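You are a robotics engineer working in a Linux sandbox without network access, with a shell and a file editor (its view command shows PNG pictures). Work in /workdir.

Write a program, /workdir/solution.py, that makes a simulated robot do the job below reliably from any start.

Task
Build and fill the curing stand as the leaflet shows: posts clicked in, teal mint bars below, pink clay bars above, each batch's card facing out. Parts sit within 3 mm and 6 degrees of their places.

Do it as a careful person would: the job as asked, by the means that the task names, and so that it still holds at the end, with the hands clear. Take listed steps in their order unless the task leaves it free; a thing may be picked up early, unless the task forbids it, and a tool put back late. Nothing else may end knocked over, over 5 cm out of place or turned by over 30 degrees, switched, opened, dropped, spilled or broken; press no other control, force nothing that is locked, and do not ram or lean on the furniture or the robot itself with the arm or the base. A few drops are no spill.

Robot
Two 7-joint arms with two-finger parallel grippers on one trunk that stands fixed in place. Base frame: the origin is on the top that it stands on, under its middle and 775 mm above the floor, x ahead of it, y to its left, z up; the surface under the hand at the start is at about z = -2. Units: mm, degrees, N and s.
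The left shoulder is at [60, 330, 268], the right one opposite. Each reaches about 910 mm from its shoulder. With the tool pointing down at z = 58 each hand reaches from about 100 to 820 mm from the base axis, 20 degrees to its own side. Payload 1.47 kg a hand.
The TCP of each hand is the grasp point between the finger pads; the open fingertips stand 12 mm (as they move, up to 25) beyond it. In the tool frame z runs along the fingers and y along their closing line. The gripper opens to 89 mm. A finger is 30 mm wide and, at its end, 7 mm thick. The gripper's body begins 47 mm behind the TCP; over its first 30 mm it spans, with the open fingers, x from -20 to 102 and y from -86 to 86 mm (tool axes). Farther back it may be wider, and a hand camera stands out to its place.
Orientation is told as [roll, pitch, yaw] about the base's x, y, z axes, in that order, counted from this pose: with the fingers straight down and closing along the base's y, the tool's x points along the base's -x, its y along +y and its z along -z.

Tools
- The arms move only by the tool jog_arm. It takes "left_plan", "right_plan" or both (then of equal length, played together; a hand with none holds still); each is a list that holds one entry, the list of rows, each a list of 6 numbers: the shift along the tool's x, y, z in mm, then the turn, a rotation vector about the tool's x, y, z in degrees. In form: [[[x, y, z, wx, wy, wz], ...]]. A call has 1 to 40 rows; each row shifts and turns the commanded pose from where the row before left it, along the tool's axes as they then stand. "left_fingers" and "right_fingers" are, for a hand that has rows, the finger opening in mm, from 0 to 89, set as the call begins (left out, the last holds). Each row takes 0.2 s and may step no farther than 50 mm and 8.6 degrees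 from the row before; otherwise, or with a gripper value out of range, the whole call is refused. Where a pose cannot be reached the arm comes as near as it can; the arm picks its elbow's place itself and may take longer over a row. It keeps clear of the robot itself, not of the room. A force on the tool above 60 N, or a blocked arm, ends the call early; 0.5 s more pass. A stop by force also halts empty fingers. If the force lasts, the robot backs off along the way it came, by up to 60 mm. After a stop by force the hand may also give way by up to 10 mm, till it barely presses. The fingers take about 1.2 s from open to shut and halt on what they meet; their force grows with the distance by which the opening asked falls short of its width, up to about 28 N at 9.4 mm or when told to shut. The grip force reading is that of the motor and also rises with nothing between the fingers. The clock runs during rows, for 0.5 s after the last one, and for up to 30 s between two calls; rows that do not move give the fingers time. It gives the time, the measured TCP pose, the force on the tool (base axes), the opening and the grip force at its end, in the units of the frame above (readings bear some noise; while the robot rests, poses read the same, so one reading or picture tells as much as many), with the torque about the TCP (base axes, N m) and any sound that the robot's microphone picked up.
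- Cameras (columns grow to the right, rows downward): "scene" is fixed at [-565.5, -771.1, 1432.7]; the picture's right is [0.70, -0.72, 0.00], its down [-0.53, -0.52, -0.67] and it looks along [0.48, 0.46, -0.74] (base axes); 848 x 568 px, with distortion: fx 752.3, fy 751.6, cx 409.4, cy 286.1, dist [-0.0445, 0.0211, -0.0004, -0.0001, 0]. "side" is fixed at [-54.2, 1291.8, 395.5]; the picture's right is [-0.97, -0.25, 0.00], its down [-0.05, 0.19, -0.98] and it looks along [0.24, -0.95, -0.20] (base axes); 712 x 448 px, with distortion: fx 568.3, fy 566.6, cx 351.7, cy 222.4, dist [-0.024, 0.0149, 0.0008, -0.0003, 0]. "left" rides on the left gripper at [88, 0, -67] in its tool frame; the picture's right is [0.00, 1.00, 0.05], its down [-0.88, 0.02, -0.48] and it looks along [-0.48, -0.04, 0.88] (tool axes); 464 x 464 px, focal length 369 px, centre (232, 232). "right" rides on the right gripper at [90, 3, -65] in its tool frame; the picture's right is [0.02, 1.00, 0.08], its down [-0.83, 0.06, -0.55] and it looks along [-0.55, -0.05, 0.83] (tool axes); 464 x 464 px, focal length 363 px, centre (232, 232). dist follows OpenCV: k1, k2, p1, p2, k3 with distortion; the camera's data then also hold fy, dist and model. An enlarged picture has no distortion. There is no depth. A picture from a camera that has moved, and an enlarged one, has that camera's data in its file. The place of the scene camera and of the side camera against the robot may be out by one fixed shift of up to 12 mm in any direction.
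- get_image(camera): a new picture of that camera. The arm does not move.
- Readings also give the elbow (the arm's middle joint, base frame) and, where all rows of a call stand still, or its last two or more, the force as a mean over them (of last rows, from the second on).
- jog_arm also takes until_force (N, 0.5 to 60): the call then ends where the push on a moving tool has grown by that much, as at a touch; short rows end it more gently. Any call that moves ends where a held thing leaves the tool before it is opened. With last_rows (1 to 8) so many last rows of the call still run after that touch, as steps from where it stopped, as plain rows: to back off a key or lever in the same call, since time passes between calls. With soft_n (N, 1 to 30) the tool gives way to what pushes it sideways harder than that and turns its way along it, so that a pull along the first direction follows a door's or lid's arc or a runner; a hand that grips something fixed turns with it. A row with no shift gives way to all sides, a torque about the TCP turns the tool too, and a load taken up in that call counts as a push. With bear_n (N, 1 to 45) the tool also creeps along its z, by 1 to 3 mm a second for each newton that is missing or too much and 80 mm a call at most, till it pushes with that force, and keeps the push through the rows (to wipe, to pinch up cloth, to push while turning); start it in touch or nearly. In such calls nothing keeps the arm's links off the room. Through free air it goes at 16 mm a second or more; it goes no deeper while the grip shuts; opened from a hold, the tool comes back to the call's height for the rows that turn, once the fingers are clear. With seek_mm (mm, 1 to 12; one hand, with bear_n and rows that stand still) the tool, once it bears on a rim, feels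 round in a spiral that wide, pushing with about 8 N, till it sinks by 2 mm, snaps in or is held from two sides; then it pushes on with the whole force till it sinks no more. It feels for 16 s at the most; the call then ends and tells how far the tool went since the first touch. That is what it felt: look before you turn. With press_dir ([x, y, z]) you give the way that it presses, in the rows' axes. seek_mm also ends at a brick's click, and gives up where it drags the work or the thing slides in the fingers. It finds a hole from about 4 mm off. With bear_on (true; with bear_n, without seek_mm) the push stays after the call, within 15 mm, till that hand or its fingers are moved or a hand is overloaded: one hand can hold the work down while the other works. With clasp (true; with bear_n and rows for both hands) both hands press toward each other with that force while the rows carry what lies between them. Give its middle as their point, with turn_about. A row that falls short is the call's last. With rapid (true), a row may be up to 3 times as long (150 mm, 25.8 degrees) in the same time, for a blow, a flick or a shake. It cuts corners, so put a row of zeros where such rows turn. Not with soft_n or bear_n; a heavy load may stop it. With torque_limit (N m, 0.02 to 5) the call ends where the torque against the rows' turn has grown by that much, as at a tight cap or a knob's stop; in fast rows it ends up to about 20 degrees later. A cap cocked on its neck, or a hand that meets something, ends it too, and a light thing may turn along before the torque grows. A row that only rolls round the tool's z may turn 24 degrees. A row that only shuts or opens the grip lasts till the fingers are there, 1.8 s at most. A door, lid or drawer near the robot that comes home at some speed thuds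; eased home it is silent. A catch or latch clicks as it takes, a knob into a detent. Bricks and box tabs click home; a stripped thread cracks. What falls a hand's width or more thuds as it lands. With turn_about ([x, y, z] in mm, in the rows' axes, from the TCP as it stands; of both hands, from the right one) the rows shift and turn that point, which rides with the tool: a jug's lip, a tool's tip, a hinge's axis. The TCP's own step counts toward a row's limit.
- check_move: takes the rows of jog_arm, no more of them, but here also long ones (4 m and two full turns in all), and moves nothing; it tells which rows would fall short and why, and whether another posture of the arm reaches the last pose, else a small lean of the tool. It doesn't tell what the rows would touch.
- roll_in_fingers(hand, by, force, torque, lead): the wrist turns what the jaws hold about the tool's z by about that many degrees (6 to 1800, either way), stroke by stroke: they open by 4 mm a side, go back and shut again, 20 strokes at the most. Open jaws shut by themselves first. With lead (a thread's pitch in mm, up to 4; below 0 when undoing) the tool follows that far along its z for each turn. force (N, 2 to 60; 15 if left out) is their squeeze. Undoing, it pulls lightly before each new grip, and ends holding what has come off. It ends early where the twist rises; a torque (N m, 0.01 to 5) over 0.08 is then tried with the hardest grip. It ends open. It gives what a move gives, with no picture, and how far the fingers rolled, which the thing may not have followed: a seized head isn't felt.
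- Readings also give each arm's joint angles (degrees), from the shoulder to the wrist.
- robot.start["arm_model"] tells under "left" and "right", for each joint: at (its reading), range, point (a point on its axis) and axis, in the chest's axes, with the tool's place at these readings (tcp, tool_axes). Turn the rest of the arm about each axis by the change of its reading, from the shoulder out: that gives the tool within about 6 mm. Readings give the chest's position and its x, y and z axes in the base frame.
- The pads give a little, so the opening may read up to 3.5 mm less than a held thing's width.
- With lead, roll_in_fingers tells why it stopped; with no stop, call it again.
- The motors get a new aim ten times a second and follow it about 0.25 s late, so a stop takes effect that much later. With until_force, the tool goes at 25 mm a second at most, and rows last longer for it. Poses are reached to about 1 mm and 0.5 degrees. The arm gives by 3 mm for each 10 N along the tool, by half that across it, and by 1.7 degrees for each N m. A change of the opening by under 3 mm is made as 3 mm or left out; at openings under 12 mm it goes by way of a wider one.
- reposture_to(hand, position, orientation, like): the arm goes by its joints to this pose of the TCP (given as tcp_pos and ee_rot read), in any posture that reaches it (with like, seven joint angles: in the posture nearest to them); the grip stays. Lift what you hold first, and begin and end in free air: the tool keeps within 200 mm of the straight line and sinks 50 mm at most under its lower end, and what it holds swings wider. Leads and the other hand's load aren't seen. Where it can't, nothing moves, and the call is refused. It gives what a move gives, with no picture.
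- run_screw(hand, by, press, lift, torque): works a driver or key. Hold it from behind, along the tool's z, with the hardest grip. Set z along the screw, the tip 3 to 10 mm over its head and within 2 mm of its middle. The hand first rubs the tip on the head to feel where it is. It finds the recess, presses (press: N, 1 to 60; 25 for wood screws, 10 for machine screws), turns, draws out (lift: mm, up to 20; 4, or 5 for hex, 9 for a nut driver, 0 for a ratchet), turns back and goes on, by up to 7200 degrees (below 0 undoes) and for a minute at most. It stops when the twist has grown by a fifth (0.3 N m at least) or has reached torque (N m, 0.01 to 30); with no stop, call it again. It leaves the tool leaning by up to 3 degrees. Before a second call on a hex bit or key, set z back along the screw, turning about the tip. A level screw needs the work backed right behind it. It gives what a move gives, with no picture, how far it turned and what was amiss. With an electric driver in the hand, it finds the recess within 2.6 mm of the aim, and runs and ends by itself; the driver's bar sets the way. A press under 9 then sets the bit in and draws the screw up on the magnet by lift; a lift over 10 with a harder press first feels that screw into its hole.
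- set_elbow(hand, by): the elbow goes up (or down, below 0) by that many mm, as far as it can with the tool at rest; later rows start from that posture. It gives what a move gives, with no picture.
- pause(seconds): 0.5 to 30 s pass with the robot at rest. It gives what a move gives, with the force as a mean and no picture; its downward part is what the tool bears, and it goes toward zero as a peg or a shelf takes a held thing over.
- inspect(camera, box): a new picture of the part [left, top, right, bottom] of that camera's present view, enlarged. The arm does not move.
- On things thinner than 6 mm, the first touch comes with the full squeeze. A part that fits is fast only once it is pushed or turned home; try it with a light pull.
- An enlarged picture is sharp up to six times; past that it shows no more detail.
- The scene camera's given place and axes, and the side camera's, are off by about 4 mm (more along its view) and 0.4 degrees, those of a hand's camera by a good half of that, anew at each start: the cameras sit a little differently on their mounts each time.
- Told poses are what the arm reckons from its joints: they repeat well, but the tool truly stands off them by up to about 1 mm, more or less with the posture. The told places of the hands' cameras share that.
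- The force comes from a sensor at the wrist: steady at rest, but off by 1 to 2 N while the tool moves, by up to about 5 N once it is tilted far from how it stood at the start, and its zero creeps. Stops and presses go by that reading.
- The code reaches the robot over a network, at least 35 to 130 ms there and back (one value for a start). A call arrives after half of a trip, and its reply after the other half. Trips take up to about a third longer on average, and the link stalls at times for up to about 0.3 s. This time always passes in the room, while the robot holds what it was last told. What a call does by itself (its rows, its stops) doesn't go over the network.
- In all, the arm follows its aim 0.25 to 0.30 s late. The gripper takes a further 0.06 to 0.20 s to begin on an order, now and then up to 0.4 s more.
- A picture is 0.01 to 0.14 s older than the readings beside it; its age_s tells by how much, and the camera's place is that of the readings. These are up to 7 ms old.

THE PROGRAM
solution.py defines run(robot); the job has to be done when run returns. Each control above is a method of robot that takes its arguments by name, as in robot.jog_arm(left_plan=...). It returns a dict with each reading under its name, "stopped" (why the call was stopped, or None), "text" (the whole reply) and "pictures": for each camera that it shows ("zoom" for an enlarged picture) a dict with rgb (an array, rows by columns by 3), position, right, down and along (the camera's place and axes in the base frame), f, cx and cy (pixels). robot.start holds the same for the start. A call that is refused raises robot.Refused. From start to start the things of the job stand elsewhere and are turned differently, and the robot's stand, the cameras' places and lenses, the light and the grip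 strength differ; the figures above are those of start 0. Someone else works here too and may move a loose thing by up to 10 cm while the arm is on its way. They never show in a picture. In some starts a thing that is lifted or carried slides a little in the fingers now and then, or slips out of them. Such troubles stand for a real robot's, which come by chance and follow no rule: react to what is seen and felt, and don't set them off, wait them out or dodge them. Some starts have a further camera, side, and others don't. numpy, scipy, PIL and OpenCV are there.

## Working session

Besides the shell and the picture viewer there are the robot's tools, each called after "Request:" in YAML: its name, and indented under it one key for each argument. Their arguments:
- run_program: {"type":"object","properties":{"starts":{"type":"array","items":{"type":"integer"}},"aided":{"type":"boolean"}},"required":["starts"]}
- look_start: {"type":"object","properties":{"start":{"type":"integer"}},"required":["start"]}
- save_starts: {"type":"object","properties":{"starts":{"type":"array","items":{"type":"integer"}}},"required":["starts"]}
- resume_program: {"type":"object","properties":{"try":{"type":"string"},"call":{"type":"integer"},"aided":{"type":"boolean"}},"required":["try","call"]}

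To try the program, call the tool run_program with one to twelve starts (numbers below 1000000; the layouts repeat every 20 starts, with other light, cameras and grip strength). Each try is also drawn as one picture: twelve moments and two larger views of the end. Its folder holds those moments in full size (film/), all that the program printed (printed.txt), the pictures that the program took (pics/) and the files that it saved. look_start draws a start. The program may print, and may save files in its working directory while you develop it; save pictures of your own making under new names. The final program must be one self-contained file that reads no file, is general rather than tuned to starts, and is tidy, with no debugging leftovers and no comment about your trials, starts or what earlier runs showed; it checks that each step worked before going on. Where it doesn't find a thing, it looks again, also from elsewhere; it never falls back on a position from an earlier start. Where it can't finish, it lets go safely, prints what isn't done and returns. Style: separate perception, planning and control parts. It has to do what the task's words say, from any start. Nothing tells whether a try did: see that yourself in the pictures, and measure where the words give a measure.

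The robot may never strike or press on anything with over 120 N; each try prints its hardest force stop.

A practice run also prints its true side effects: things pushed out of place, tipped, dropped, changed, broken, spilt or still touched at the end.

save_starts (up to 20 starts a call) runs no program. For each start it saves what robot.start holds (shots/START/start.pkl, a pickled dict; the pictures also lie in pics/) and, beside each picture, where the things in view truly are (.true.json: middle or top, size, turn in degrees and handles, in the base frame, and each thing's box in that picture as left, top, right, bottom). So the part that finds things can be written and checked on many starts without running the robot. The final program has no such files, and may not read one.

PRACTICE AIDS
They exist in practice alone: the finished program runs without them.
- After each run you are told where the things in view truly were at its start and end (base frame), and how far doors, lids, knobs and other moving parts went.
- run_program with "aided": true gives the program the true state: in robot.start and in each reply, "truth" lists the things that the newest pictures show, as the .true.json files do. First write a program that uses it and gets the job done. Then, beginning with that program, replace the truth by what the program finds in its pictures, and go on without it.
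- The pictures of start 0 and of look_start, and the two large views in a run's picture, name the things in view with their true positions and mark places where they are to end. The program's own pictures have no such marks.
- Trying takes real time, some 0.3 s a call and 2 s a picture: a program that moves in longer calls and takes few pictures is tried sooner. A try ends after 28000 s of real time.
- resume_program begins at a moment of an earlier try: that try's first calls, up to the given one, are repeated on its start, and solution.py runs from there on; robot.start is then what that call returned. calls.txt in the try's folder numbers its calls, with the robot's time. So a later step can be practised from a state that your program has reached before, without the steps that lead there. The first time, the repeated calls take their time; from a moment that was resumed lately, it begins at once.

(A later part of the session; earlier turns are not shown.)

```bash
cd /workdir && cat src/32_fit.py src/33_search.py src/34_scene.py
```

```text
# ======================================================================================
# Perception: fitting shapes to the edges in pictures
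# ======================================================================================

SCATTER = np.r_[np.zeros((1, 6)), np.random.default_rng(0).normal(size=(250, 6))]
SETTLED = np.array([1.5, 1.5, 1.0, 2.0, 2.0, 2.0])
LOOSE = np.array([8.0, 8.0, 8.0, 12.0, 12.0, 12.0])


class Matches:
    """The steps in a picture that lie near the edges of a thing, with their distances in mm."""

    def __init__(self, view, thing, reach, screens=()):
        edges = thing.shape.edges(apply(inverse(thing.pose), view.eye))
        points = apply(thing.pose, edges.points)
        tangents, outward = (vectors @ thing.pose[:3, :3].T for vectors in (edges.tangents, edges.outward))
        normals = unit(np.cross(tangents, points - view.eye))
        normals[(normals * outward).sum(1) < 0] *= -1
        seen = view.shows(points) & view.shows(points + 1.5 * normals)
        seen[seen] = ~hidden(view.eye, points[seen], [box.grown(-0.9) for box in thing.screens] + list(screens))
        self.view, self.points, self.normals, self.outline = view, points[seen], normals[seen], outward[seen].any(1)
        self.importance = 0.25 + 0.75 * self.outline
        self.pixels = view.project(self.points)
        across = view.project(self.points + self.normals) - self.pixels
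        self.pixel_size = 1 / np.maximum(np.linalg.norm(across, axis=1), 1e-3)
        self.offsets, self.strengths = self.steps(unit(across), reach, thing.colour)

    def steps(self, across, reach, colour):
        count = int(np.clip(reach / self.pixel_size.min(initial=9), 3, 45)) + 3
        ticks = np.arange(-count, count + 1)
        lines = self.pixels[:, None] + ticks[:, None] * across[:, None]
        values = self.view.sample(self.view.smooth, lines)
        slope = np.linalg.norm(values[:, 2:] - values[:, :-2], axis=2)[:, 1:-1]
        before, here, after = slope[:, :-2], slope[:, 1:-1], slope[:, 2:]
        peaks = (here > before) & (here >= after)
        offsets = ticks[3:-3] + peaks * 0.5 * (before - after) / np.minimum(before - 2 * here + after, -1e-6)
        strengths = ramp(here, 5, 25)
        if self.outline.any():
            inside = self.view.sample(getattr(self.view.colours, colour), lines[self.outline])
            strengths[self.outline] *= 0.08 + 0.92 * ramp(inside[:, :-6] - inside[:, 6:], 0.05, 0.5)
        return offsets * self.pixel_size[:, None], strengths * peaks

    def targets(self, moved, blur):
        """For points that have moved by so much: the step that each is drawn to, and how surely."""
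        blur = np.maximum(blur, 0.7 * self.pixel_size)[:, None]
        weights = self.strengths * np.exp(-0.5 * ((self.offsets - moved[:, None]) / blur) ** 2)
        total = weights.sum(1) + 1e-9
        targets = (weights * self.offsets).sum(1) / total
        doubt = (weights * ((self.offsets - targets[:, None]) / blur) ** 2).sum(1) / total
        return targets, total / (total + 0.25), doubt

    def agreement(self):
        """For each point, from 0 to 1, how well a step lies right on it."""
        return np.minimum(self.targets(np.zeros(len(self.points)), 0.6)[1] / 0.75, 1)

    def merit(self, moved, blur):
        """For each column of moves, how many points come to lie near a step."""
        width = max(blur / np.median(self.pixel_size), 1.0)
        near = ndimage.gaussian_filter1d(self.strengths, width, axis=1, mode="constant") * 2.5 * width
        cells = np.rint(moved / self.pixel_size[:, None]).astype(int) + near.shape[1] // 2
        near = np.take_along_axis(np.pad(near, ((0, 0), (1, 1))), np.clip(cells + 1, 0, near.shape[1] + 1), 1)
        return self.importance @ (near / (near + 0.5))

    def levers(self, frame):
        """How far each point moves across its edge for each of the six nudges of a frame."""
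        twists = np.radians(np.cross(self.points - origin(frame), self.normals))
        return np.c_[self.normals @ frame[:3, :3], twists @ frame[:3, :3]]


def solve_matches(matches, levers, spread, pull, reach, guess=0.0):
    """The change of the unknowns that lays the edges on the steps, with pull expected within spread.

    An outline may look a little wide or narrow in each picture, which is solved for as well.
    """
    count = len(spread)
    rows = [np.c_[lever, np.outer(match.outline * match.pixel_size, swell)]
            for match, lever, swell in zip(matches, levers, np.eye(len(matches)))]
    stiffness = 1 / np.r_[spread, np.full(len(matches), 0.35)] ** 2
    pull, change = np.r_[pull, np.zeros(len(matches))], np.zeros(len(stiffness))
    change[:count] = guess
    for blur in np.geomspace(reach / 2, reach / 6, 5):
        normal, drive = np.diag(stiffness), stiffness * pull
        for match, row in zip(matches, rows):
            target, trust, doubt = match.targets(row @ change, blur)
            trust = trust / (1 + 12 * doubt)
            weight = trust * min(1, 40 / (trust.sum() + 1)) / (0.15 ** 2 + (0.4 * match.pixel_size) ** 2)
            normal, drive = normal + row.T @ (weight[:, None] * row), drive + row.T @ (weight * target)
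        change = np.linalg.solve(normal, drive)
    return change[:count]


def fit(thing, views, spread, frame=None, reaches=(6.0, 3.0, 1.5), screens=()):
    """The thing moved onto its edges in the views. It may be off by about spread along and about the frame's axes."""
    frame = levelled(thing.pose) if frame is None else frame
    start, moved = inverse(frame) @ thing.pose, np.zeros(6)
    for reach in reaches:
        matches = [match for match in (Matches(view, thing, reach, screens) for view in views) if len(match.points)]
        levers, guess = [match.levers(frame @ shift(*moved[:3])) for match in matches], np.zeros(6)
        if matches and reach == reaches[0]:
            extent = np.minimum(spread, 0.5 * reach / np.maximum(abs(np.concatenate(levers)).max(0), 1e-3))
            for share in (1.0, 0.4):
                trials = guess + share * SCATTER * extent
                merits = sum(match.merit(lever @ trials.T, share * reach / 5) for match, lever in zip(matches, levers))
                guess = trials[np.argmax(merits * (1 - 0.01 * ((trials / spread) ** 2).sum(1)))]
            reach = reach / 2
        moved += solve_matches(matches, levers, spread, -moved, reach, guess)
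        thing = thing.at(frame @ nudge(moved) @ start)
    return thing


def support(thing, views, screens=()):
    """The share of the thing's edges in sight that the views confirm; outlines count most."""
    matches = [Matches(view, thing, 1.5, screens) for view in views]
    return sum(match.importance @ match.agreement() for match in matches) / (3 + sum(match.importance.sum() for match in matches))


def best_fit(thing, views, screens, spreads, frame=None):
    """The support and the fit nearest to the guess, unless one from a wider search does clearly better."""
    rating, best = -1.0, thing
    for spread, reaches in itertools.product(spreads, ((6.0, 3.0, 1.5), (14.0, 7.0, 3.0, 1.5))):
        if rating < 0.85:
            other = fit(thing, views, spread, frame, reaches, screens)
            other_rating = support(other, views, screens)
            if other_rating > rating + 0.08:
                rating, best = other_rating, other
    return rating, best


def in_sight(thing, view, screens):
    """The share of the thing's edges that the view would show."""
    return len(Matches(view, thing, 1.5, screens).points) / len(thing.shape.edges(apply(inverse(thing.pose), view.eye)).points)


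def presence(thing, views):
    """From 1, where the views show the thing's colour at its place, to -1 for bare table."""
    points = apply(thing.pose, thing.shape.probes[0])
    return np.mean([view.sample(view.colours.evidence(thing.colour) * view.clear, view.project(points)) for view in views])


def calibrate(base, views, fingertips, reaches):
    """Finds place and scale of the base and corrects the cameras' mounts.

    The views show the base. The fingertips are pairs of a view and the fingers in it.
    """
    mounts = list(dict.fromkeys(view.mount for view, _ in fingertips))
    spread = np.r_[20, 20, 20, 0.03, 0.03, 5, 0.1, 0.1, np.tile([2.0, 2.0, 3.5, 0.25, 0.25, 0.25], len(mounts)),
                   np.full(3 * len(views), 0.5)]
    for reach in reaches:
        matches = [Matches(view, thing, reach) for view, thing in [(view, base) for view in views] + fingertips]
        levers = []
        for match, chosen in zip(matches, np.eye(len(matches), len(views))):
            stretch = apply(inverse(base.pose), match.points) * (match.normals @ base.pose[:3, :3]) / base.shape.scale
            of_base = np.c_[match.levers(base.pose), stretch[:, :2].sum(1), stretch[:, 2]] * chosen.sum()
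            of_mounts = [-match.levers(match.view.pose) * (mount is match.view.mount) for mount in mounts]
            levers.append(np.hstack([of_base, *of_mounts, np.kron(chosen, match.normals)]))
        pull = np.concatenate([step_between(base.pose, levelled(base.pose)), 1 - base.shape.scale[1:],
                               *(step_between(mount.correction, np.eye(4)) for mount in mounts), np.zeros(3 * len(views))])
        change = solve_matches(matches, levers, spread, pull, reach)
        base = Thing(base.name, Base(base.shape.scale + change[[6, 6, 7]]), base.colour, base.pose @ nudge(change))
        for index, mount in enumerate(mounts):
            mount.correction = mount.correction @ nudge(change[8 + 6 * index:])
    return base.at(levelled(base.pose))


# ======================================================================================
# Perception: searching for things
# ======================================================================================

class Volume:
    """A grid of points in a cuboid, each with the mean of what the views say about it."""
    SPACING = np.array([3.0, 3.0, 4.0])

    def __init__(self, views, opinion, area):
        self.frame = area.pose @ shift(*-area.size / 2) @ np.diag([*self.SPACING, 1])
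        self.to_cells = np.linalg.inv(self.frame)
        counts = (area.size / self.SPACING).astype(int) + 1
        sums = np.zeros((*counts[::-1], 2), np.float32)
        for view in views:
            weight = view.clear * view.cover([area.grown(8)])
            picture = np.dstack([cv2.GaussianBlur(opinion(view.colours), (0, 0), 1.0) * weight, weight])
            matrix = view.matrix @ self.frame
            for level, layer in enumerate(sums if weight.any() else []):
                plane = np.c_[matrix[:, :2], matrix[:, 2] * level + matrix[:, 3]]
                layer += cv2.warpPerspective(picture, plane, counts[:2], flags=cv2.INTER_LINEAR | cv2.WARP_INVERSE_MAP)
        self.seen = sums[..., 1].T
        self.values = sums[..., 0].T / np.maximum(self.seen, 1)

    def at(self, points):
        cells = np.rint(apply(self.to_cells, points)).astype(int)
        inside = ((cells >= 0) & (cells < self.values.shape)).all(-1)
        return inside * self.values[tuple(np.moveaxis(cells * inside[..., None], -1, 0))]

    @cached_property
    def filled(self):
        return apply(self.frame, np.argwhere(self.values > 0.3))

    def empty(self, boxes):
        """No guess will start from inside these cuboids."""
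        for box in boxes:
            self.filled = self.filled[box.distance(self.filled) > 0]

    def guesses(self, shape, turns, floor=None):
        """Poses at which the shape fills the volume and stands out, best first. With a floor, it rests on that."""
        inside, outside = shape.probes
        found = []
        for turned in turns:
            within, around = apply(turned, inside), apply(turned, outside)
            spots = np.concatenate([self.filled - probe for probe in within[[0, -1]]])
            if floor is None:
                spots = spots[::1 + len(spots) // 800]
            else:
                height = floor - shape.underside(turned)
                spots = spots[abs(spots[:, 2] - height) <= self.SPACING[2] / 2] * [1, 1, 0] + height * EZ
            for every in (len(within) // 4, 1):
                fill = self.at(spots[:, None] + within[every // 2::every]).mean(1)
                spots, fill = spots[fill > 0.35], fill[fill > 0.35]
            scores = fill - 0.6 * self.at(spots[:, None] + around).mean(1)
            while len(scores) and scores.max() > 0.55:
                best = spots[scores.argmax()]
                found.append((scores.max(), shift(*best) @ turned))
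                apart = np.linalg.norm(spots - best, axis=1) > 18
                spots, scores = spots[apart], scores[apart]
        poses = []
        for _, pose in sorted(found, key=lambda entry: -entry[0]):
            if all(np.linalg.norm(origin(pose) - origin(other)) > 16 for other in poses):
                poses.append(pose)
        return poses

    def score(self, thing):
        within, around = (self.at(apply(thing.pose, probes)).mean() for probes in thing.shape.probes)
        return within - 0.6 * around


def overlap(boxes, others):
    """How deep two sets of cuboids reach into each other; below zero they are apart."""
    return -Obstacles(others).gaps(np.eye(4), boxes)[0]


LIKELY, SURE = 0.8, 1.0
ANY_TURNS = np.array([turn(*vector) for vector in Rotation.random(1600, random_state=0).as_rotvec(degrees=True)])


def search(kind, views, area, floor, solids, most):
    """Up to so many things of a kind in the area, resting on the floor or, with no floor, lying anyhow."""
    volume = Volume(views, lambda colours: colours.evidence(kind.colour), area)
    volume.empty(solids)
    if floor is None:
        spreads, groups = (LOOSE,), np.array_split(ANY_TURNS, 8)
    else:
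        spreads = kind.shape.RESTING, LOOSE
        groups = [[turn(z=yaw) @ stance for yaw in yaws] for stance, yaws in kind.shape.STANCES]
    rated = []
    for turns in groups:
        poses = [pose for pose in volume.guesses(kind.shape, turns, floor) if overlap(kind.at(pose).boxes, solids) < 9]
        for pose, turned in itertools.product(poses[:2 * most + 1], kind.shape.LOOKALIKES):
            near = [view for view in views if view.shows(apply(pose, kind.shape.probes[0])).mean() > 0.3]
            rating, thing = best_fit(kind.at(pose @ turned), near, solids, spreads)
            rated.append((rating + 0.4 * volume.score(thing) - 0.3 / max(len(near), 1) ** 2, thing))
        if len(best_apart(rated, solids, SURE)) >= most:
            break
    return best_apart(rated, solids, LIKELY)[:most]


def best_apart(rated, solids, least):
    """The things that are rated well enough, best first, without those that reach into a better one."""
    found = []
    for rating, thing in sorted(rated, key=lambda entry: -entry[0]):
        if rating > least and overlap(thing.boxes, solids + [box for other in found for box in other.boxes]) < 4:
            found.append(thing)
    return found


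def read_card(card, views, screens):
    """The batch that a card is printed for, and its pose with the print toward -y."""
    faces = []
    for pose in (card.pose, card.pose @ turn(z=180)):
        points = apply(pose, lattice(np.arange(-24, 25, 3), [-1], np.arange(18, 36, 3)) * card.shape.scale)
        total, redness = 1.0, 0.0
        for view in views:
            facing = max(unit(origin(pose) - view.eye) @ pose[:3, 1] - 0.15, 0)
            weights = facing * view.shows(points) * ~hidden(view.eye, points, screens)
            redness += weights @ view.sample(view.colours.red, view.project(points))
            total += weights.sum()
        faces.append((redness / total, pose))
    redness, pose = max(faces, key=lambda face: abs(face[0]))
    return ("clay" if redness > 0 else "mint") if abs(redness) > 0.1 else None, pose


def find_base(views):
    """The rough place and scale of the base on the top that the robot stands on, or None."""
    volume = Volume(views, lambda colours: colours.evidence("wood"), Box.spanning(np.eye(4), (50, -750, 0), (900, 750, 9)))
    solid = ndimage.uniform_filter(volume.values[:, :, 1], 35)
    cells = np.argwhere(solid > max(solid.max() - 0.25, 0.3))[::2]
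    spots = apply(volume.frame, np.c_[cells, np.full(len(cells), 2.2)])
    best, base = 0.8, None
    for size in np.arange(0.78, 1.2, 0.04) if len(spots) else []:
        shape = Base(np.array([size, size, 1]))
        for yaw in range(-180, 0, 3):
            within, around = (volume.at(spots[:, None] + apply(turn(z=yaw), probes)).mean(1) for probes in shape.probes)
            scores = within - 0.6 * around
            if scores.max() > best:
                best, base = scores.max(), Thing("base", shape, "wood", level_pose(spots[scores.argmax()], yaw))
    return base


def find_table(views, ground):
    """The table top as a slab, square to the frame on it under the base."""
    half = np.array([900.0, 750.0, 0.0])
    bare = Volume(views, lambda colours: colours.table, Box(ground, 2 * half))
    light = Volume(views, lambda colours: colours.light.astype(np.float32), Box(ground, 2 * half))
    unseen = bare.seen[:, :, 0] < 0.9
    xs, ys = (np.arange(count) * 3.0 - start for count, start in zip(unseen.shape, half))

    def edge(places, share, least):
        beyond = places[(places > least) & (share.filled(0) < 0.4)]
        return beyond.min(initial=places.max())

    shares = np.ma.array(bare.values[:, :, 0], mask=unseen)
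    across = shares[:, abs(ys + 50) < 280].mean(1)
    left, right = -edge(-xs, across, 450), edge(xs, across, 450)
    inner = (xs > left) & (xs < right)
    profile = np.ma.median(np.ma.array(light.values[:, :, 0], mask=unseen)[inner & (abs(xs) > 330)], axis=0).filled(9)
    rise = ndimage.gaussian_filter1d(np.minimum(profile, 0.6), 1.5, order=1)
    rise = rise * (ys > 250)
    back = ys[np.argmax(rise > 0.4 * rise.max())]
    return Box.spanning(ground, (left, -edge(-ys, shares[inner].mean(0), 350), -40), (right, back, 0))


def find_leaflet(views, ground):
    """Cuboids around the leaflet, which leans back behind the base."""
    paper = Volume(views, lambda colours: colours.white, Box.spanning(ground, (-450, 20, 0), (450, 330, 240)))
    xs, lines = np.arange(-420.0, 421.0, 3.0), []
    for yaw, back in itertools.product(range(-12, 13), range(70, 260, 3)):
        frame = ground @ shift(y=back) @ turn(z=yaw)
        behind, before = (paper.at(apply(frame, lattice(xs, [y], [0]))) for y in (4, -4))
        lines.append(((behind - before).sum(), frame))
    foot = max(lines, key=lambda line: line[0])[1]
    sheets = []
    for lean in range(8, 39):
        white = paper.at(apply(foot @ turn(x=-lean), lattice(xs, [0], range(20, 220, 8)))).reshape(len(xs), -1).mean(1)
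        sheets.append(((np.diff(white) ** 2).sum(), lean, white))
    _, lean, white = max(sheets, key=lambda sheet: sheet[0])
    labels, _ = ndimage.label(ndimage.binary_closing(white > 0.55, np.ones(31)))
    if not labels.any():
        return []
    left, right = xs[labels == np.bincount(labels[labels > 0]).argmax()][[0, -1]]
    return [Box.spanning(foot @ turn(x=-lean), (left - 5, -2, 0), (right + 5, 110, 0.78 * (right - left)))]


def find_clutter(views, area, known):
    """Cuboids around whatever stands in the area besides the known things."""
    volume = Volume(views, lambda colours: cv2.morphologyEx(colours.table, cv2.MORPH_OPEN, np.ones((7, 7))), area)
    solid = (volume.seen > 1.9) & (volume.values * volume.seen < 0.6)
    columns = solid[:, :, 8:14].all(2)
    cells = np.argwhere(columns)
    for level in (5, 40):
        points = apply(volume.frame, np.c_[cells, np.full(len(cells), level)])
        columns[tuple(cells.T)] &= Obstacles(known).distances(points).min(1) > 14
    labels, count = ndimage.label(ndimage.binary_opening(columns, np.ones((6, 6))))
    boxes = []
    for label in range(1, count + 1):
        cells = np.argwhere(labels == label)
        levels = 8 + np.cumprod(solid[labels == label][:, 8:].mean(0) > 0.15).sum()
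        low, high = np.r_[cells.min(0) - 3, 0] * volume.SPACING, np.r_[cells.max(0) + 3, levels + 2] * volume.SPACING
        boxes.append(Box.spanning(area.pose @ shift(*-area.size / 2), low, high))
    return boxes


# ======================================================================================
# Perception: the scene
# ======================================================================================

PARTS = {"upper shelf": (Shelf, "wood", 1), "mint bar": (Bar, "mint", 6), "clay bar": (Bar, "clay", 6),
         "post": (Post, "brown", 4), "mint card": (Card, "streak", 1), "clay card": (Card, "streak", 1)}


class Scene:
    """What is known about the table and the things on it."""

    def __init__(self, base):
        self.base, self.scale = base, base.shape.scale
        self.ground = base.pose @ shift(z=-Base.THICKNESS * self.scale[2])
        self.floor = origin(self.ground)[2]
        self.things, self.seated, self.clutter = [], [], []
        self.last_seen = None
        # Until the table has been surveyed, the arms keep out of all space in which something may stand.
        self.table = Box.spanning(self.ground, (-900, -700, -40), (900, 400, 135))
        self.fixtures = [Box.spanning(self.ground, (-270, front, 0), (270, 400, top)) for front, top in ((130, 230), (190, 320))]
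        self.wall = Box.spanning(self.ground, (-1500, 330, 0), (1500, 600, 1500))

    def survey(self, views):
        self.table = find_table(views, self.ground)
        back = apply(inverse(self.ground), self.table.corners())[:, 1].max()
        self.wall = Box.spanning(self.ground, (-1500, back, 0), (1500, back + 200, 1500))
        self.fixtures = find_leaflet(views, self.ground)
        self.find_missing(views)
        self.find_missing(views, tumbled=True)
        feet = [apply(inverse(self.ground) @ post.pose, -Post.LENGTH * self.scale * EZ) for post in self.named("post")]
        cups = [Box.spanning(self.ground @ shift(*foot[:2]), *Post.CUP * self.scale) for foot in feet]
        self.clutter = cups + find_clutter(views, self.area(170), self.screens() + [cup.grown(10) for cup in cups])

    def named(self, name):
        return [thing for thing in self.things if thing.name == name]

    def missing(self):
        """How many things of each name have no known place."""
        counts = {name: count - len(self.named(name)) for name, (_, _, count) in PARTS.items()}
        return {name: count for name, count in counts.items() if count > 0}

    def obstacles(self, without=None):
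        things = [self.base] + [thing for thing in self.things if thing is not without]
        return Obstacles([self.table, self.wall] + self.fixtures + self.clutter + [box for thing in things for box in thing.boxes])

    @contextmanager
    def without(self, thing):
        """The scene as it would be if the thing were gone."""
        self.things.remove(thing)
        yield
        self.things.append(thing)

    def screens(self, without=None):
        things = [thing for thing in [self.base] + self.things if thing is not without]
        return self.fixtures + [box for thing in things for box in thing.screens]

    def area(self, height, around=None):
        """The space over the table, or over its part around a point."""
        corners = apply(inverse(self.ground), self.table.corners())[:, :2]
        low, high = corners.min(0) + 12, corners.max(0) - 12
        if around is not None:
            middle = np.clip(apply(inverse(self.ground), around)[:2], low, high)
            low, high = np.maximum(low, middle - 230), np.minimum(high, middle + 230)
        return Box.spanning(self.ground, (*low, -4), (*high, height))

    def find_missing(self, views, around=None, tumbled=False):
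        for name, count in self.missing().items():
            shape, colour, _ = PARTS[name]
            kind = Thing(name, shape(self.scale), colour)
            if shape is Card:
                self.find_cards(views, around)
            elif tumbled:
                self.things += search(kind, views, self.area(260, around), None, self.screens(), count)
            else:
                self.things += search(kind, views, self.area(shape.HEADROOM, around),
                                      self.floor + shape.PERCH * self.scale[2], self.screens(), count)

    def find_cards(self, views, around):
        kind = Thing("card", WaitingCard(self.scale), "streak")
        count = sum(PARTS[name][0] is Card for name in self.missing())
        for found in search(kind, views, self.area(70, around), self.floor, self.screens(), count) if count else []:
            batch, pose = read_card(found, views, self.screens())
            if f"{batch} card" in self.missing():
                self.things.append(Thing(f"{batch} card", found.shape, found.colour, pose))

    def confirm(self, thing, views, needed=0.5):
        """Updates the place of a thing that the views should show, or forgets it if it is not there."""
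        screens = self.screens(thing)
        views = [view for view in views if in_sight(thing, view, screens) > 0.3]
        if not views:
            return
        rating, fitted = best_fit(thing, views, screens, (thing.shape.RESTING, LOOSE))
        if thing in self.seated:
            staying = support(fit(thing, views, SETTLED, None, (3.0, 1.5), screens), views, screens)
            if staying > 0.45 or (rating < staying + 0.4 and presence(thing, views) > 0):
                return
            self.seated.remove(thing)
        if rating < needed:
            self.lose(thing)
        elif rating > 0.45:
            thing.pose = fitted.pose

    def lose(self, thing):
        self.things.remove(thing)
        self.last_seen = thing.position

    def take(self, thing):
        """Notes that a thing has left its place."""
        if isinstance(thing.shape, WaitingCard):
            self.clutter.append(thing.boxes[1])
            thing.shape = Card(self.scale)
        self.lose(thing)
```

```bash
cd /workdir && cat src/40_seats.py src/50_space.py src/52_transfer.py
```

```text
# ======================================================================================
# Planning: where the parts belong
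# ======================================================================================

@dataclass(eq=False)
class Seat:
    """A place for a part of that name, on a rack or on the table. The part goes so deep into it."""
    name: str
    pose: np.ndarray
    rack: Thing = None
    depth: float = 0.0

    def misfit(self, thing):
        """How far a thing is from sitting here, as a share of 3 mm or of 6 degrees."""
        tilt = min(np.linalg.norm(step_between(self.pose @ turned, thing.pose)[3:]) for turned in thing.shape.SYMMETRIES)
        if isinstance(thing.shape, Post):
            tilt = angle_between(thing.pose[:3, 2], EZ)
        return max(np.linalg.norm(thing.position - origin(self.pose)) / 3, tilt / 6)


def seats_for(name, scene):
    """The places that the leaflet shows for the parts of that name."""
    racks = scene.named("upper shelf") if name.startswith("clay") else [scene.base]
    points, depth = {Bar: (lattice(Rack.POCKETS, [0], [Rack.POCKET_FLOOR + Bar.HEIGHT / 2]), Rack.POCKET_DEPTH),
                     Card: (lattice([0], [Rack.SLOT_LINE], [Rack.SLOT_FLOOR]), Rack.SLOT_MOUTH - Rack.SLOT_FLOOR),
                     Post: (Rack.CORNERS + Post.LENGTH * EZ, Base.SOCKET_DEPTH),
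                     Shelf: (lattice([0], [0], [Post.LENGTH]), Post.PIN_LENGTH)}[PARTS[name][0]]
    return [Seat(name, rack.pose @ shift(*point * scene.scale), rack, depth * scene.scale[2])
            for rack in racks for point in points]


# ======================================================================================
# Planning: free space, postures and routes
# ======================================================================================

FAR = 60.0
CHANCE = np.random.default_rng(0)


def separation(poses_a, halves_a, poses_b, halves_b):
    """For pairs of cuboids, the widest gap along any axis that can part them."""
    axes_a, axes_b = poses_a[:, :3, :3].transpose(0, 2, 1), poses_b[:, :3, :3].transpose(0, 2, 1)
    crossed = np.cross(axes_a[:, :, None], axes_b[:, None]).reshape(-1, 9, 3)
    axes = unit(np.concatenate([axes_a, axes_b, crossed + 1e-6], 1))
    between = abs(axes @ (poses_a - poses_b)[:, :3, 3:])
    spans = abs(axes @ poses_a[:, :3, :3]) @ halves_a[..., None] + abs(axes @ poses_b[:, :3, :3]) @ halves_b[..., None]
    return (between - spans)[..., 0].max(1)


class Obstacles:
    """Cuboids that the hands and their loads must keep off."""

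    def __init__(self, boxes):
        self.boxes = boxes
        self.poses, self.halves = stack_boxes(boxes)
        self.axes = self.poses[:, :3, :3].transpose(2, 1, 0).astype(np.float32, order="C")
        self.middles = np.einsum("jik,ki->jk", self.axes, self.poses[:, :3, 3]).astype(np.float32)

    def distances(self, points):
        """From points of any shape to each cuboid."""
        flat = points.reshape(-1, 3).astype(np.float32)
        squares = sum(np.maximum(abs(flat @ axes - middles) - halves, 0) ** 2
                      for axes, middles, halves in zip(self.axes, self.middles, self.halves.T.astype(np.float32)))
        return np.sqrt(squares).reshape(*points.shape[:-1], len(self.boxes))

    def gaps(self, tools, shape):
        """For each tool pose, the least gap of the cuboids that ride on the tool."""
        local, halves = stack_boxes(shape)
        placed = np.reshape(tools, (-1, 1, 4, 4)) @ local
        close = self.distances(placed[..., :3, 3]) < np.linalg.norm(halves, axis=1)[:, None] + FAR / 2
        pose, part, other = np.nonzero(close)
        gaps = np.full(len(placed), FAR / 2)
        if len(pose):
            np.minimum.at(gaps, pose, separation(placed[pose, part], halves[part], self.poses[other], self.halves[other]))
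        return gaps


class Space:
    """Where one arm can be, among the obstacles and the rest of the robot, and without the postures to shun."""
    MOST_FOLDED = 174.0
    TRAVEL_GAP = 22.0

    def __init__(self, chain, obstacles, other_arm, load=(), shunned=()):
        self.chain, self.obstacles = chain, obstacles
        self.hand = Obstacles(gripper_shape(45.0) + [box.grown(-4) for box in load])
        self.others = np.r_[other_arm + [0, 0, 0, 5], MAST_BALLS]
        self.shunned = np.reshape(shunned, (-1, 7))

    def room(self, joints):
        """For each posture, how much room the arm has beyond what it needs."""
        joints = np.atleast_2d(joints)
        centres, radii, tools = self.chain.balls(joints), ARM_BALLS[:, 4], self.chain.tool(joints)
        column, girth = centres[:, COLUMN_BALLS], radii[COLUMN_BALLS]
        robot = np.concatenate([column, np.tile(self.others[:, :3], (len(joints), 1, 1))], 1)
        in_tool = (robot - tools[:, None, :3, 3]) @ tools[:, :3, :3]
        hand = self.hand.distances(in_tool).min(2) - np.r_[girth, self.others[:, 3]]
        wrist = np.linalg.norm(centres[:, WRIST_BALLS, None] - column[:, None], axis=3) - girth - radii[WRIST_BALLS, None]
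        links = np.linalg.norm(centres[:, 8:, None] - self.others[:, :3], axis=3) - self.others[:, 3] - radii[8:, None]
        room = self.obstacles.distances(centres[:, 11:]).min(2) - radii[11:]
        # The robot keeps its own distance between links, so the first 20 mm of that room are doubtful.
        apart = np.interp(np.minimum(wrist.min((1, 2)), links.min((1, 2))) - 26, [-200, 0, 20, 200], [-200, 0, 4, 184])
        return np.min([hand.min(1) - 24, apart, room.min(1) - 15,
                       4 * (self.MOST_FOLDED - joints[:, 3]), 4 * (joints[:, 3] - 28)], axis=0)

    def strain(self, joints):
        """How awkward each posture is; infinite where the arm has no room."""
        room, slack = self.room(joints), self.chain.slack(joints)
        cost = (abs(joints[:, 2]) / 40 + np.maximum(0, 18 - slack).sum(1) / 6 + np.maximum(0, 20 - abs(joints[:, 5])) / 8
                + np.interp(room, [0, 4, 30], [8, 2.2, 0]) + 5 * (abs(joints[:, None] - self.shunned).max(2) < 15).sum(1))
        return np.where((room > 0) & (slack.min(1) > 2), cost, np.inf)

    def posture(self, poses, near=None):
        """The best posture for the first pose from which straight moves reach the others, and its cost."""
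        first = joints = self.chain.postures(poses[0])
        if not len(first):
            return None, np.inf
        cost = self.strain(first)
        for pose in poses[1:]:
            joints, reached = self.chain.solve(pose, joints, rounds=8)
            cost = np.maximum(cost, np.where(reached, self.strain(joints), np.inf))
        if near is not None:
            cost = cost + abs(first - near).max(1) / 200
        best = np.argmin(cost)
        return (first[best], cost[best]) if np.isfinite(cost[best]) else (None, np.inf)

    def passable(self, start, end, shape):
        """Whether all joints can turn evenly from one posture to the other. Only near tight ends may the way be tight."""
        joints = even_turn(start, end)
        tools = self.chain.tool(joints)
        path = tools[:, :3, 3]
        gaps = self.obstacles.gaps(tools, shape)
        needed = np.minimum(*(gaps[i] - 3 + 0.1 * np.linalg.norm(path - path[i], axis=1) for i in (0, -1)))
        if (gaps < np.minimum(needed, self.TRAVEL_GAP)).any():
            return False
        room = self.room(joints)
        return room.min() >= min(0, *room[[0, -1]]) - 4

    def roomy(self, joints, shape):
        """Those of the postures at which the arm may stop on its way."""
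        return joints[np.isfinite(self.strain(joints)) & (self.obstacles.gaps(self.chain.tool(joints), shape) > 12)]

    def waypoints(self, start, goal):
        """Postures above both ends, and drawn-in postures between them."""
        found = []
        for joints in (start, goal):
            pose = self.chain.tool(joints)[0]
            away = [raised(pose, height) for height in (45, 100, 170, 260)] + [raised(pose @ shift(z=-110), 40)]
            for target in away:
                solved, reached = self.chain.solve(target, joints)
                found += list(solved[reached])
        swings = [joints[0] + joints[2] for joints in (start, (start + goal) / 2, goal)]
        for swing, roll in zip(swings, np.linspace(start[6], goal[6], 3)):
            found += [[swing, lift, 0, fold, 0, 180 - lift - fold, roll] for lift, fold in ((-25, 135), (-45, 120))]
        return np.array(found)

    def route(self, start, goal, shape):
        """The postures to pass on a free way, or None. More and more chance postures are taken in."""
        if self.passable(start, goal, shape):
            return [goal]
        nodes, verdicts = np.r_[[start, goal], self.roomy(self.waypoints(start, goal), shape)], {(0, 1): False}
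        for _ in range(5):
            way = self.quickest(nodes, shape, verdicts)
            if way:
                return list(nodes[way[1:]])
            near = nodes[np.r_[[0, 1] * 6, CHANCE.integers(len(nodes), size=12)]]
            nodes = np.r_[nodes, self.roomy(near + CHANCE.normal(size=near.shape) * [20, 20, 15, 20, 25, 25, 50], shape)]
        return None

    def quickest(self, nodes, shape, verdicts):
        """The quickest free way from the first node to the second, or None. The verdicts keep which legs are free."""
        tolls = np.minimum(self.strain(nodes), 30) / 10
        times = 1 + abs(nodes[:, None] - nodes).max(2) / 50 + tolls + tolls[:, None]
        while len(verdicts) < 600:
            for leg in [leg for leg, free in verdicts.items() if not free]:
                times[leg] = times[leg[::-1]] = np.inf
            lengths, onward = csgraph.dijkstra(times, indices=1, return_predecessors=True)
            if not np.isfinite(lengths[0]):
                break
            way = [0]
            while way[-1] != 1:
                way.append(onward[way[-1]])
            legs = [leg for leg in (tuple(sorted(pair)) for pair in zip(way, way[1:])) if leg not in verdicts]
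            if not legs:
                return way
            leg = min(legs)
            verdicts[leg] = self.passable(*nodes[list(leg)], shape)
        return None


def even_turn(start, end):
    """The postures that an arm passes when all its joints turn evenly."""
    return np.linspace(start, end, 3 + int(max(abs(end - start)[:6].max() / 2.5, abs(end - start)[6] / 8)))


def gripper_shape(opening):
    return finger_boxes(opening) + hand_boxes(opening)


# ======================================================================================
# Planning: how to take a part and how to set it down
# ======================================================================================

HOVER, LOOK = 95.0, 55.0
PITCHES = (0, 10, -10, 20, -20, 30, -30, 42, -42, 55, -55, 66, -66)


@dataclass
class Handling:
    """How far the open fingers stand off a kind of part, and how near they may come to other things."""
    taking: float
    leaving: float
    least_gap: float


HANDLING = {Bar: Handling(7.0, 3.5, 1.5), Post: Handling(7.0, 4.0, 1.5), Shelf: Handling(6.0, 3.0, 1.5),
            Card: Handling(6.0, 2.0, -3.0)}


def handling(thing):
    return HANDLING[PARTS[thing.name][0]]


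def backed_off(tool, distance):
    """The pose from which the fingers come down to a grip without moving along their closing line."""
    return shift(*distance * unit(EZ - tool[2, 1] * tool[:3, 1])) @ tool


def slant(tool):
    return angle_between(tool[:3, 2], -EZ)


@dataclass(eq=False)
class Reach:
    """A pose of the tool, and the posture in which the arm hovers over it."""
    tool: np.ndarray
    posture: np.ndarray
    cost: float


@dataclass(eq=False)
class Placing:
    seat: Seat
    goal: np.ndarray
    reach: Reach


@dataclass(eq=False)
class Picking:
    hand: str
    thing: Thing
    width: float
    reach: Reach
    seats: list
    cost: float


def cheapest(options, evaluate, patience):
    """The best result for options that come with a least cost; evaluate gives a cost and a result, or None."""
    best, result = np.inf, None
    for least, option in sorted(options, key=lambda entry: entry[0]):
        if least >= best or patience == 0:
            break
        outcome = evaluate(least, *option)
        patience -= result is not None
        if outcome and outcome[0] < best:
            best, result = outcome
    return result


class Planner:
    """Chooses hand, grip and seat. It counts on the other arm being parked."""

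    def __init__(self, scene, chains, shunned):
        self.scene, self.chains, self.shunned = scene, chains, shunned
        self.parked = {hand: self.parking(chain) for hand, chain in chains.items()}

    def parking(self, chain):
        """A posture with the hand high up beside the robot, and the elbow out of the other arm's way."""
        space, side = Space(chain, self.scene.obstacles(), np.zeros((0, 4))), np.sign(chain.shoulder[1])
        options = []
        for out, swing, yaw in itertools.product((400, 310, 220), side * np.array([105, 80, 130, 155]), (180, 90, -90)):
            pose = level_pose(chain.shoulder * [1, 1, 0], swing) @ tool_pose([out, 0, 380], yaw)
            posture, strain = space.posture([pose])
            options.append((strain - out / 100 - space.obstacles.gaps(pose, gripper_shape(FULL_OPENING))[0], posture))
        return min(options, key=lambda option: option[0])[1]

    def space(self, hand, obstacles):
        other = HANDS[1 - HANDS.index(hand)]
        return Space(self.chains[hand], obstacles, self.chains[other].body(self.parked[other]), (), self.shunned[hand])

    def stretch(self, hand, tool):
        """The cost of reaching far; infinite beyond the arm's length."""
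        distance = np.linalg.norm(apply(tool, -150 * EZ) - self.chains[hand].shoulder)
        return max(0.0, distance - 450) / 200 if distance < 770 else np.inf

    @staticmethod
    def tightness(tools, opening, obstacles, least_gap):
        """For each tool pose, the cost of how near the hand comes to things on its way there."""
        paths = np.array([[backed_off(tool, distance) for distance in (0, 20, 45, 70, HOVER)] for tool in tools])
        fingers, hand = (obstacles.gaps(paths, shape).reshape(len(tools), -1).min(1)
                         for shape in (finger_boxes(opening), hand_boxes(opening)))
        cost = np.maximum(0, 9 - fingers) / 4 + np.maximum(0, 22 - hand) / 8
        return np.where((fingers > least_gap) & (hand > 7), cost, np.inf)

    def grips(self, thing, obstacles):
        """Cost, tool pose and width of each grip for which the hand has room."""
        for pinch in thing.shape.pinches(thing.pose[2, :3]):
            axis, point = thing.pose[:3, :3] @ pinch.axis, apply(thing.pose, pinch.point)
            if abs(axis[2]) < 0.72:
                down, tools = unit(axis[2] * axis - EZ), []
                for closing, pitch in itertools.product((axis, -axis), PITCHES):
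                    tips = shift(*point)
                    tips[:3, :3] = np.c_[np.cross(closing, down), closing, down]
                    tools.append(tips @ turn(y=pitch) @ shift(z=-fingertip_depth(pinch.width)))
                opening = min(pinch.width + 2 * handling(thing).taking, FULL_OPENING)
                for tool, cost in zip(tools, self.tightness(tools, opening, obstacles, 1.5)):
                    if np.isfinite(cost):
                        yield cost + pinch.cost + slant(tool) / 15, tool, pinch.width

    def placing(self, hand, thing, held, width, seats):
        """The best way to bring a thing, which has the pose held in the tool frame, to one of the seats."""
        obstacles, ways = self.scene.obstacles(thing), []
        for (index, seat), turned in itertools.product(enumerate(seats), thing.shape.SYMMETRIES):
            tool = seat.pose @ turned @ inverse(held)
            cost = index / 30 + slant(tool) / 15 + self.stretch(hand, tool)
            if np.isfinite(cost) and slant(tool) < (35 if seat.rack and isinstance(thing.shape, Bar) else 75):
                ways.append((cost, seat, seat.pose @ turned, tool))
        if not ways:
            return None
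        rules, space = handling(thing), self.space(hand, obstacles)
        tightness = np.maximum(*(self.tightness([way[3] for way in ways], opening, obstacles, rules.least_gap)
                                 for opening in (width, width + 2 * rules.leaving)))

        def evaluate(least, seat, goal, tool):
            posture, strain = space.posture([backed_off(tool, HOVER), tool])
            return least + strain, Placing(seat, goal, Reach(tool, posture, least + strain))

        return cheapest([(way[0] + cost, way[1:]) for way, cost in zip(ways, tightness)], evaluate, 8)

    def picking(self, things, seats, busy_hand, whim=0.0):
        """The best way to take one of the things to one of the seats. A whim varies the choice after a failure."""
        options = []
        for thing in things:
            obstacles = self.scene.obstacles(thing)
            for (cost, tool, width), hand in itertools.product(self.grips(thing, obstacles), HANDS):
                cost += self.stretch(hand, tool) + 0.6 * (hand != busy_hand) + whim * CHANCE.random()
                options.append((cost, (hand, thing, obstacles, tool, width)))

        def evaluate(least, hand, thing, obstacles, tool, width):
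            posture, strain = self.space(hand, obstacles).posture([backed_off(tool, HOVER), tool])
            placing = posture is not None and self.placing(hand, thing, inverse(tool) @ thing.pose, width, seats)
            if placing:
                cost = least + strain + placing.reach.cost
                return cost, Picking(hand, thing, width, Reach(tool, posture, strain), seats, cost)
            return None

        return cheapest(options, evaluate, 10)

    def next_transfer(self, things, seats, busy_hand, whim):
        """Brings one of the things to a seat, or else to a free spot for a new grip, or else takes a neighbour away."""
        def onward():
            errands = [(things, seats)] + [([thing], self.free_seats(thing)) for thing in things]
            return next(filter(None, (self.picking(*errand, busy_hand, whim) for errand in errands if errand[1])), None)

        scene, picking = self.scene, onward()
        distances = {other: min(np.linalg.norm((other.position - thing.position)[:2]) for thing in things)
                     for other in scene.things if other not in scene.seated + things}
        for other in sorted(distances, key=distances.get):
            if not picking and distances[other] < 200 and self.free_seats(other):
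                with scene.without(other):
                    helps = onward()
                picking = helps and self.picking([other], self.free_seats(other), busy_hand, whim)
        return picking

    def free_seats(self, thing):
        """Places on the table where a bar or a post can stand free, if possible in easy reach of both arms."""
        if not isinstance(thing.shape, (Bar, Post)):
            return []
        scene, shoulders = self.scene, np.array([chain.shoulder for chain in self.chains.values()])
        spots = apply(scene.ground, lattice(range(-600, 601, 25), range(-500, 201, 25), [30]))
        spots = spots[scene.area(200).distance(spots + 70 * EZ) < -60]
        others = Obstacles([box for box in scene.obstacles().boxes if box is not scene.table])
        room = np.minimum(others.distances(spots).min(1), np.linalg.norm(spots - MAST_BALLS[0, :3], axis=1) - 90)
        reaches = np.linalg.norm((spots[:, None] - shoulders)[..., :2], axis=2)
        costs = (np.maximum(abs(reaches - 460) - 180, 0).sum(1) / 100 + np.maximum(120 - room, 0) / 25
                 + np.linalg.norm(spots - thing.position, axis=1) / 1000)
        chosen = []
        for index in np.argsort(costs):
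            if room[index] > 65 and len(chosen) < 8 and all(np.linalg.norm(spots[index] - spot) > 70 for spot in chosen):
                chosen.append(spots[index])
        height = scene.floor - thing.shape.underside(np.eye(4))
        return [Seat(thing.name, level_pose([*spot[:2], height], yaw)) for spot in chosen
                for yaw in (range(0, 180, 30) if isinstance(thing.shape, Bar) else [0])]

    def pressing(self, post, busy_hand, yaw):
        """The hand and the reach for pressing on a post's pin with shut fingertips, if possible at that yaw."""
        obstacles = self.scene.obstacles(post)
        point = apply(post.pose, Post.PIN_LENGTH * post.shape.scale * EZ) + fingertip_depth(0) * EZ
        turns = np.arange(-150, 181, 30)
        tools = [tool_pose(point, yaw + turned) for turned in turns]
        costs = self.tightness(tools, 0, obstacles, 3.0) + abs(turns) / 90

        def evaluate(least, hand, tool):
            posture, strain = self.space(hand, obstacles).posture([backed_off(tool, LOOK), tool])
            return least + strain, (hand, Reach(tool, posture, strain))

        return cheapest([(cost + 3 * (hand != busy_hand), (hand, tool)) for cost, tool in zip(costs, tools) for hand in HANDS],
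                        evaluate, 6)
```

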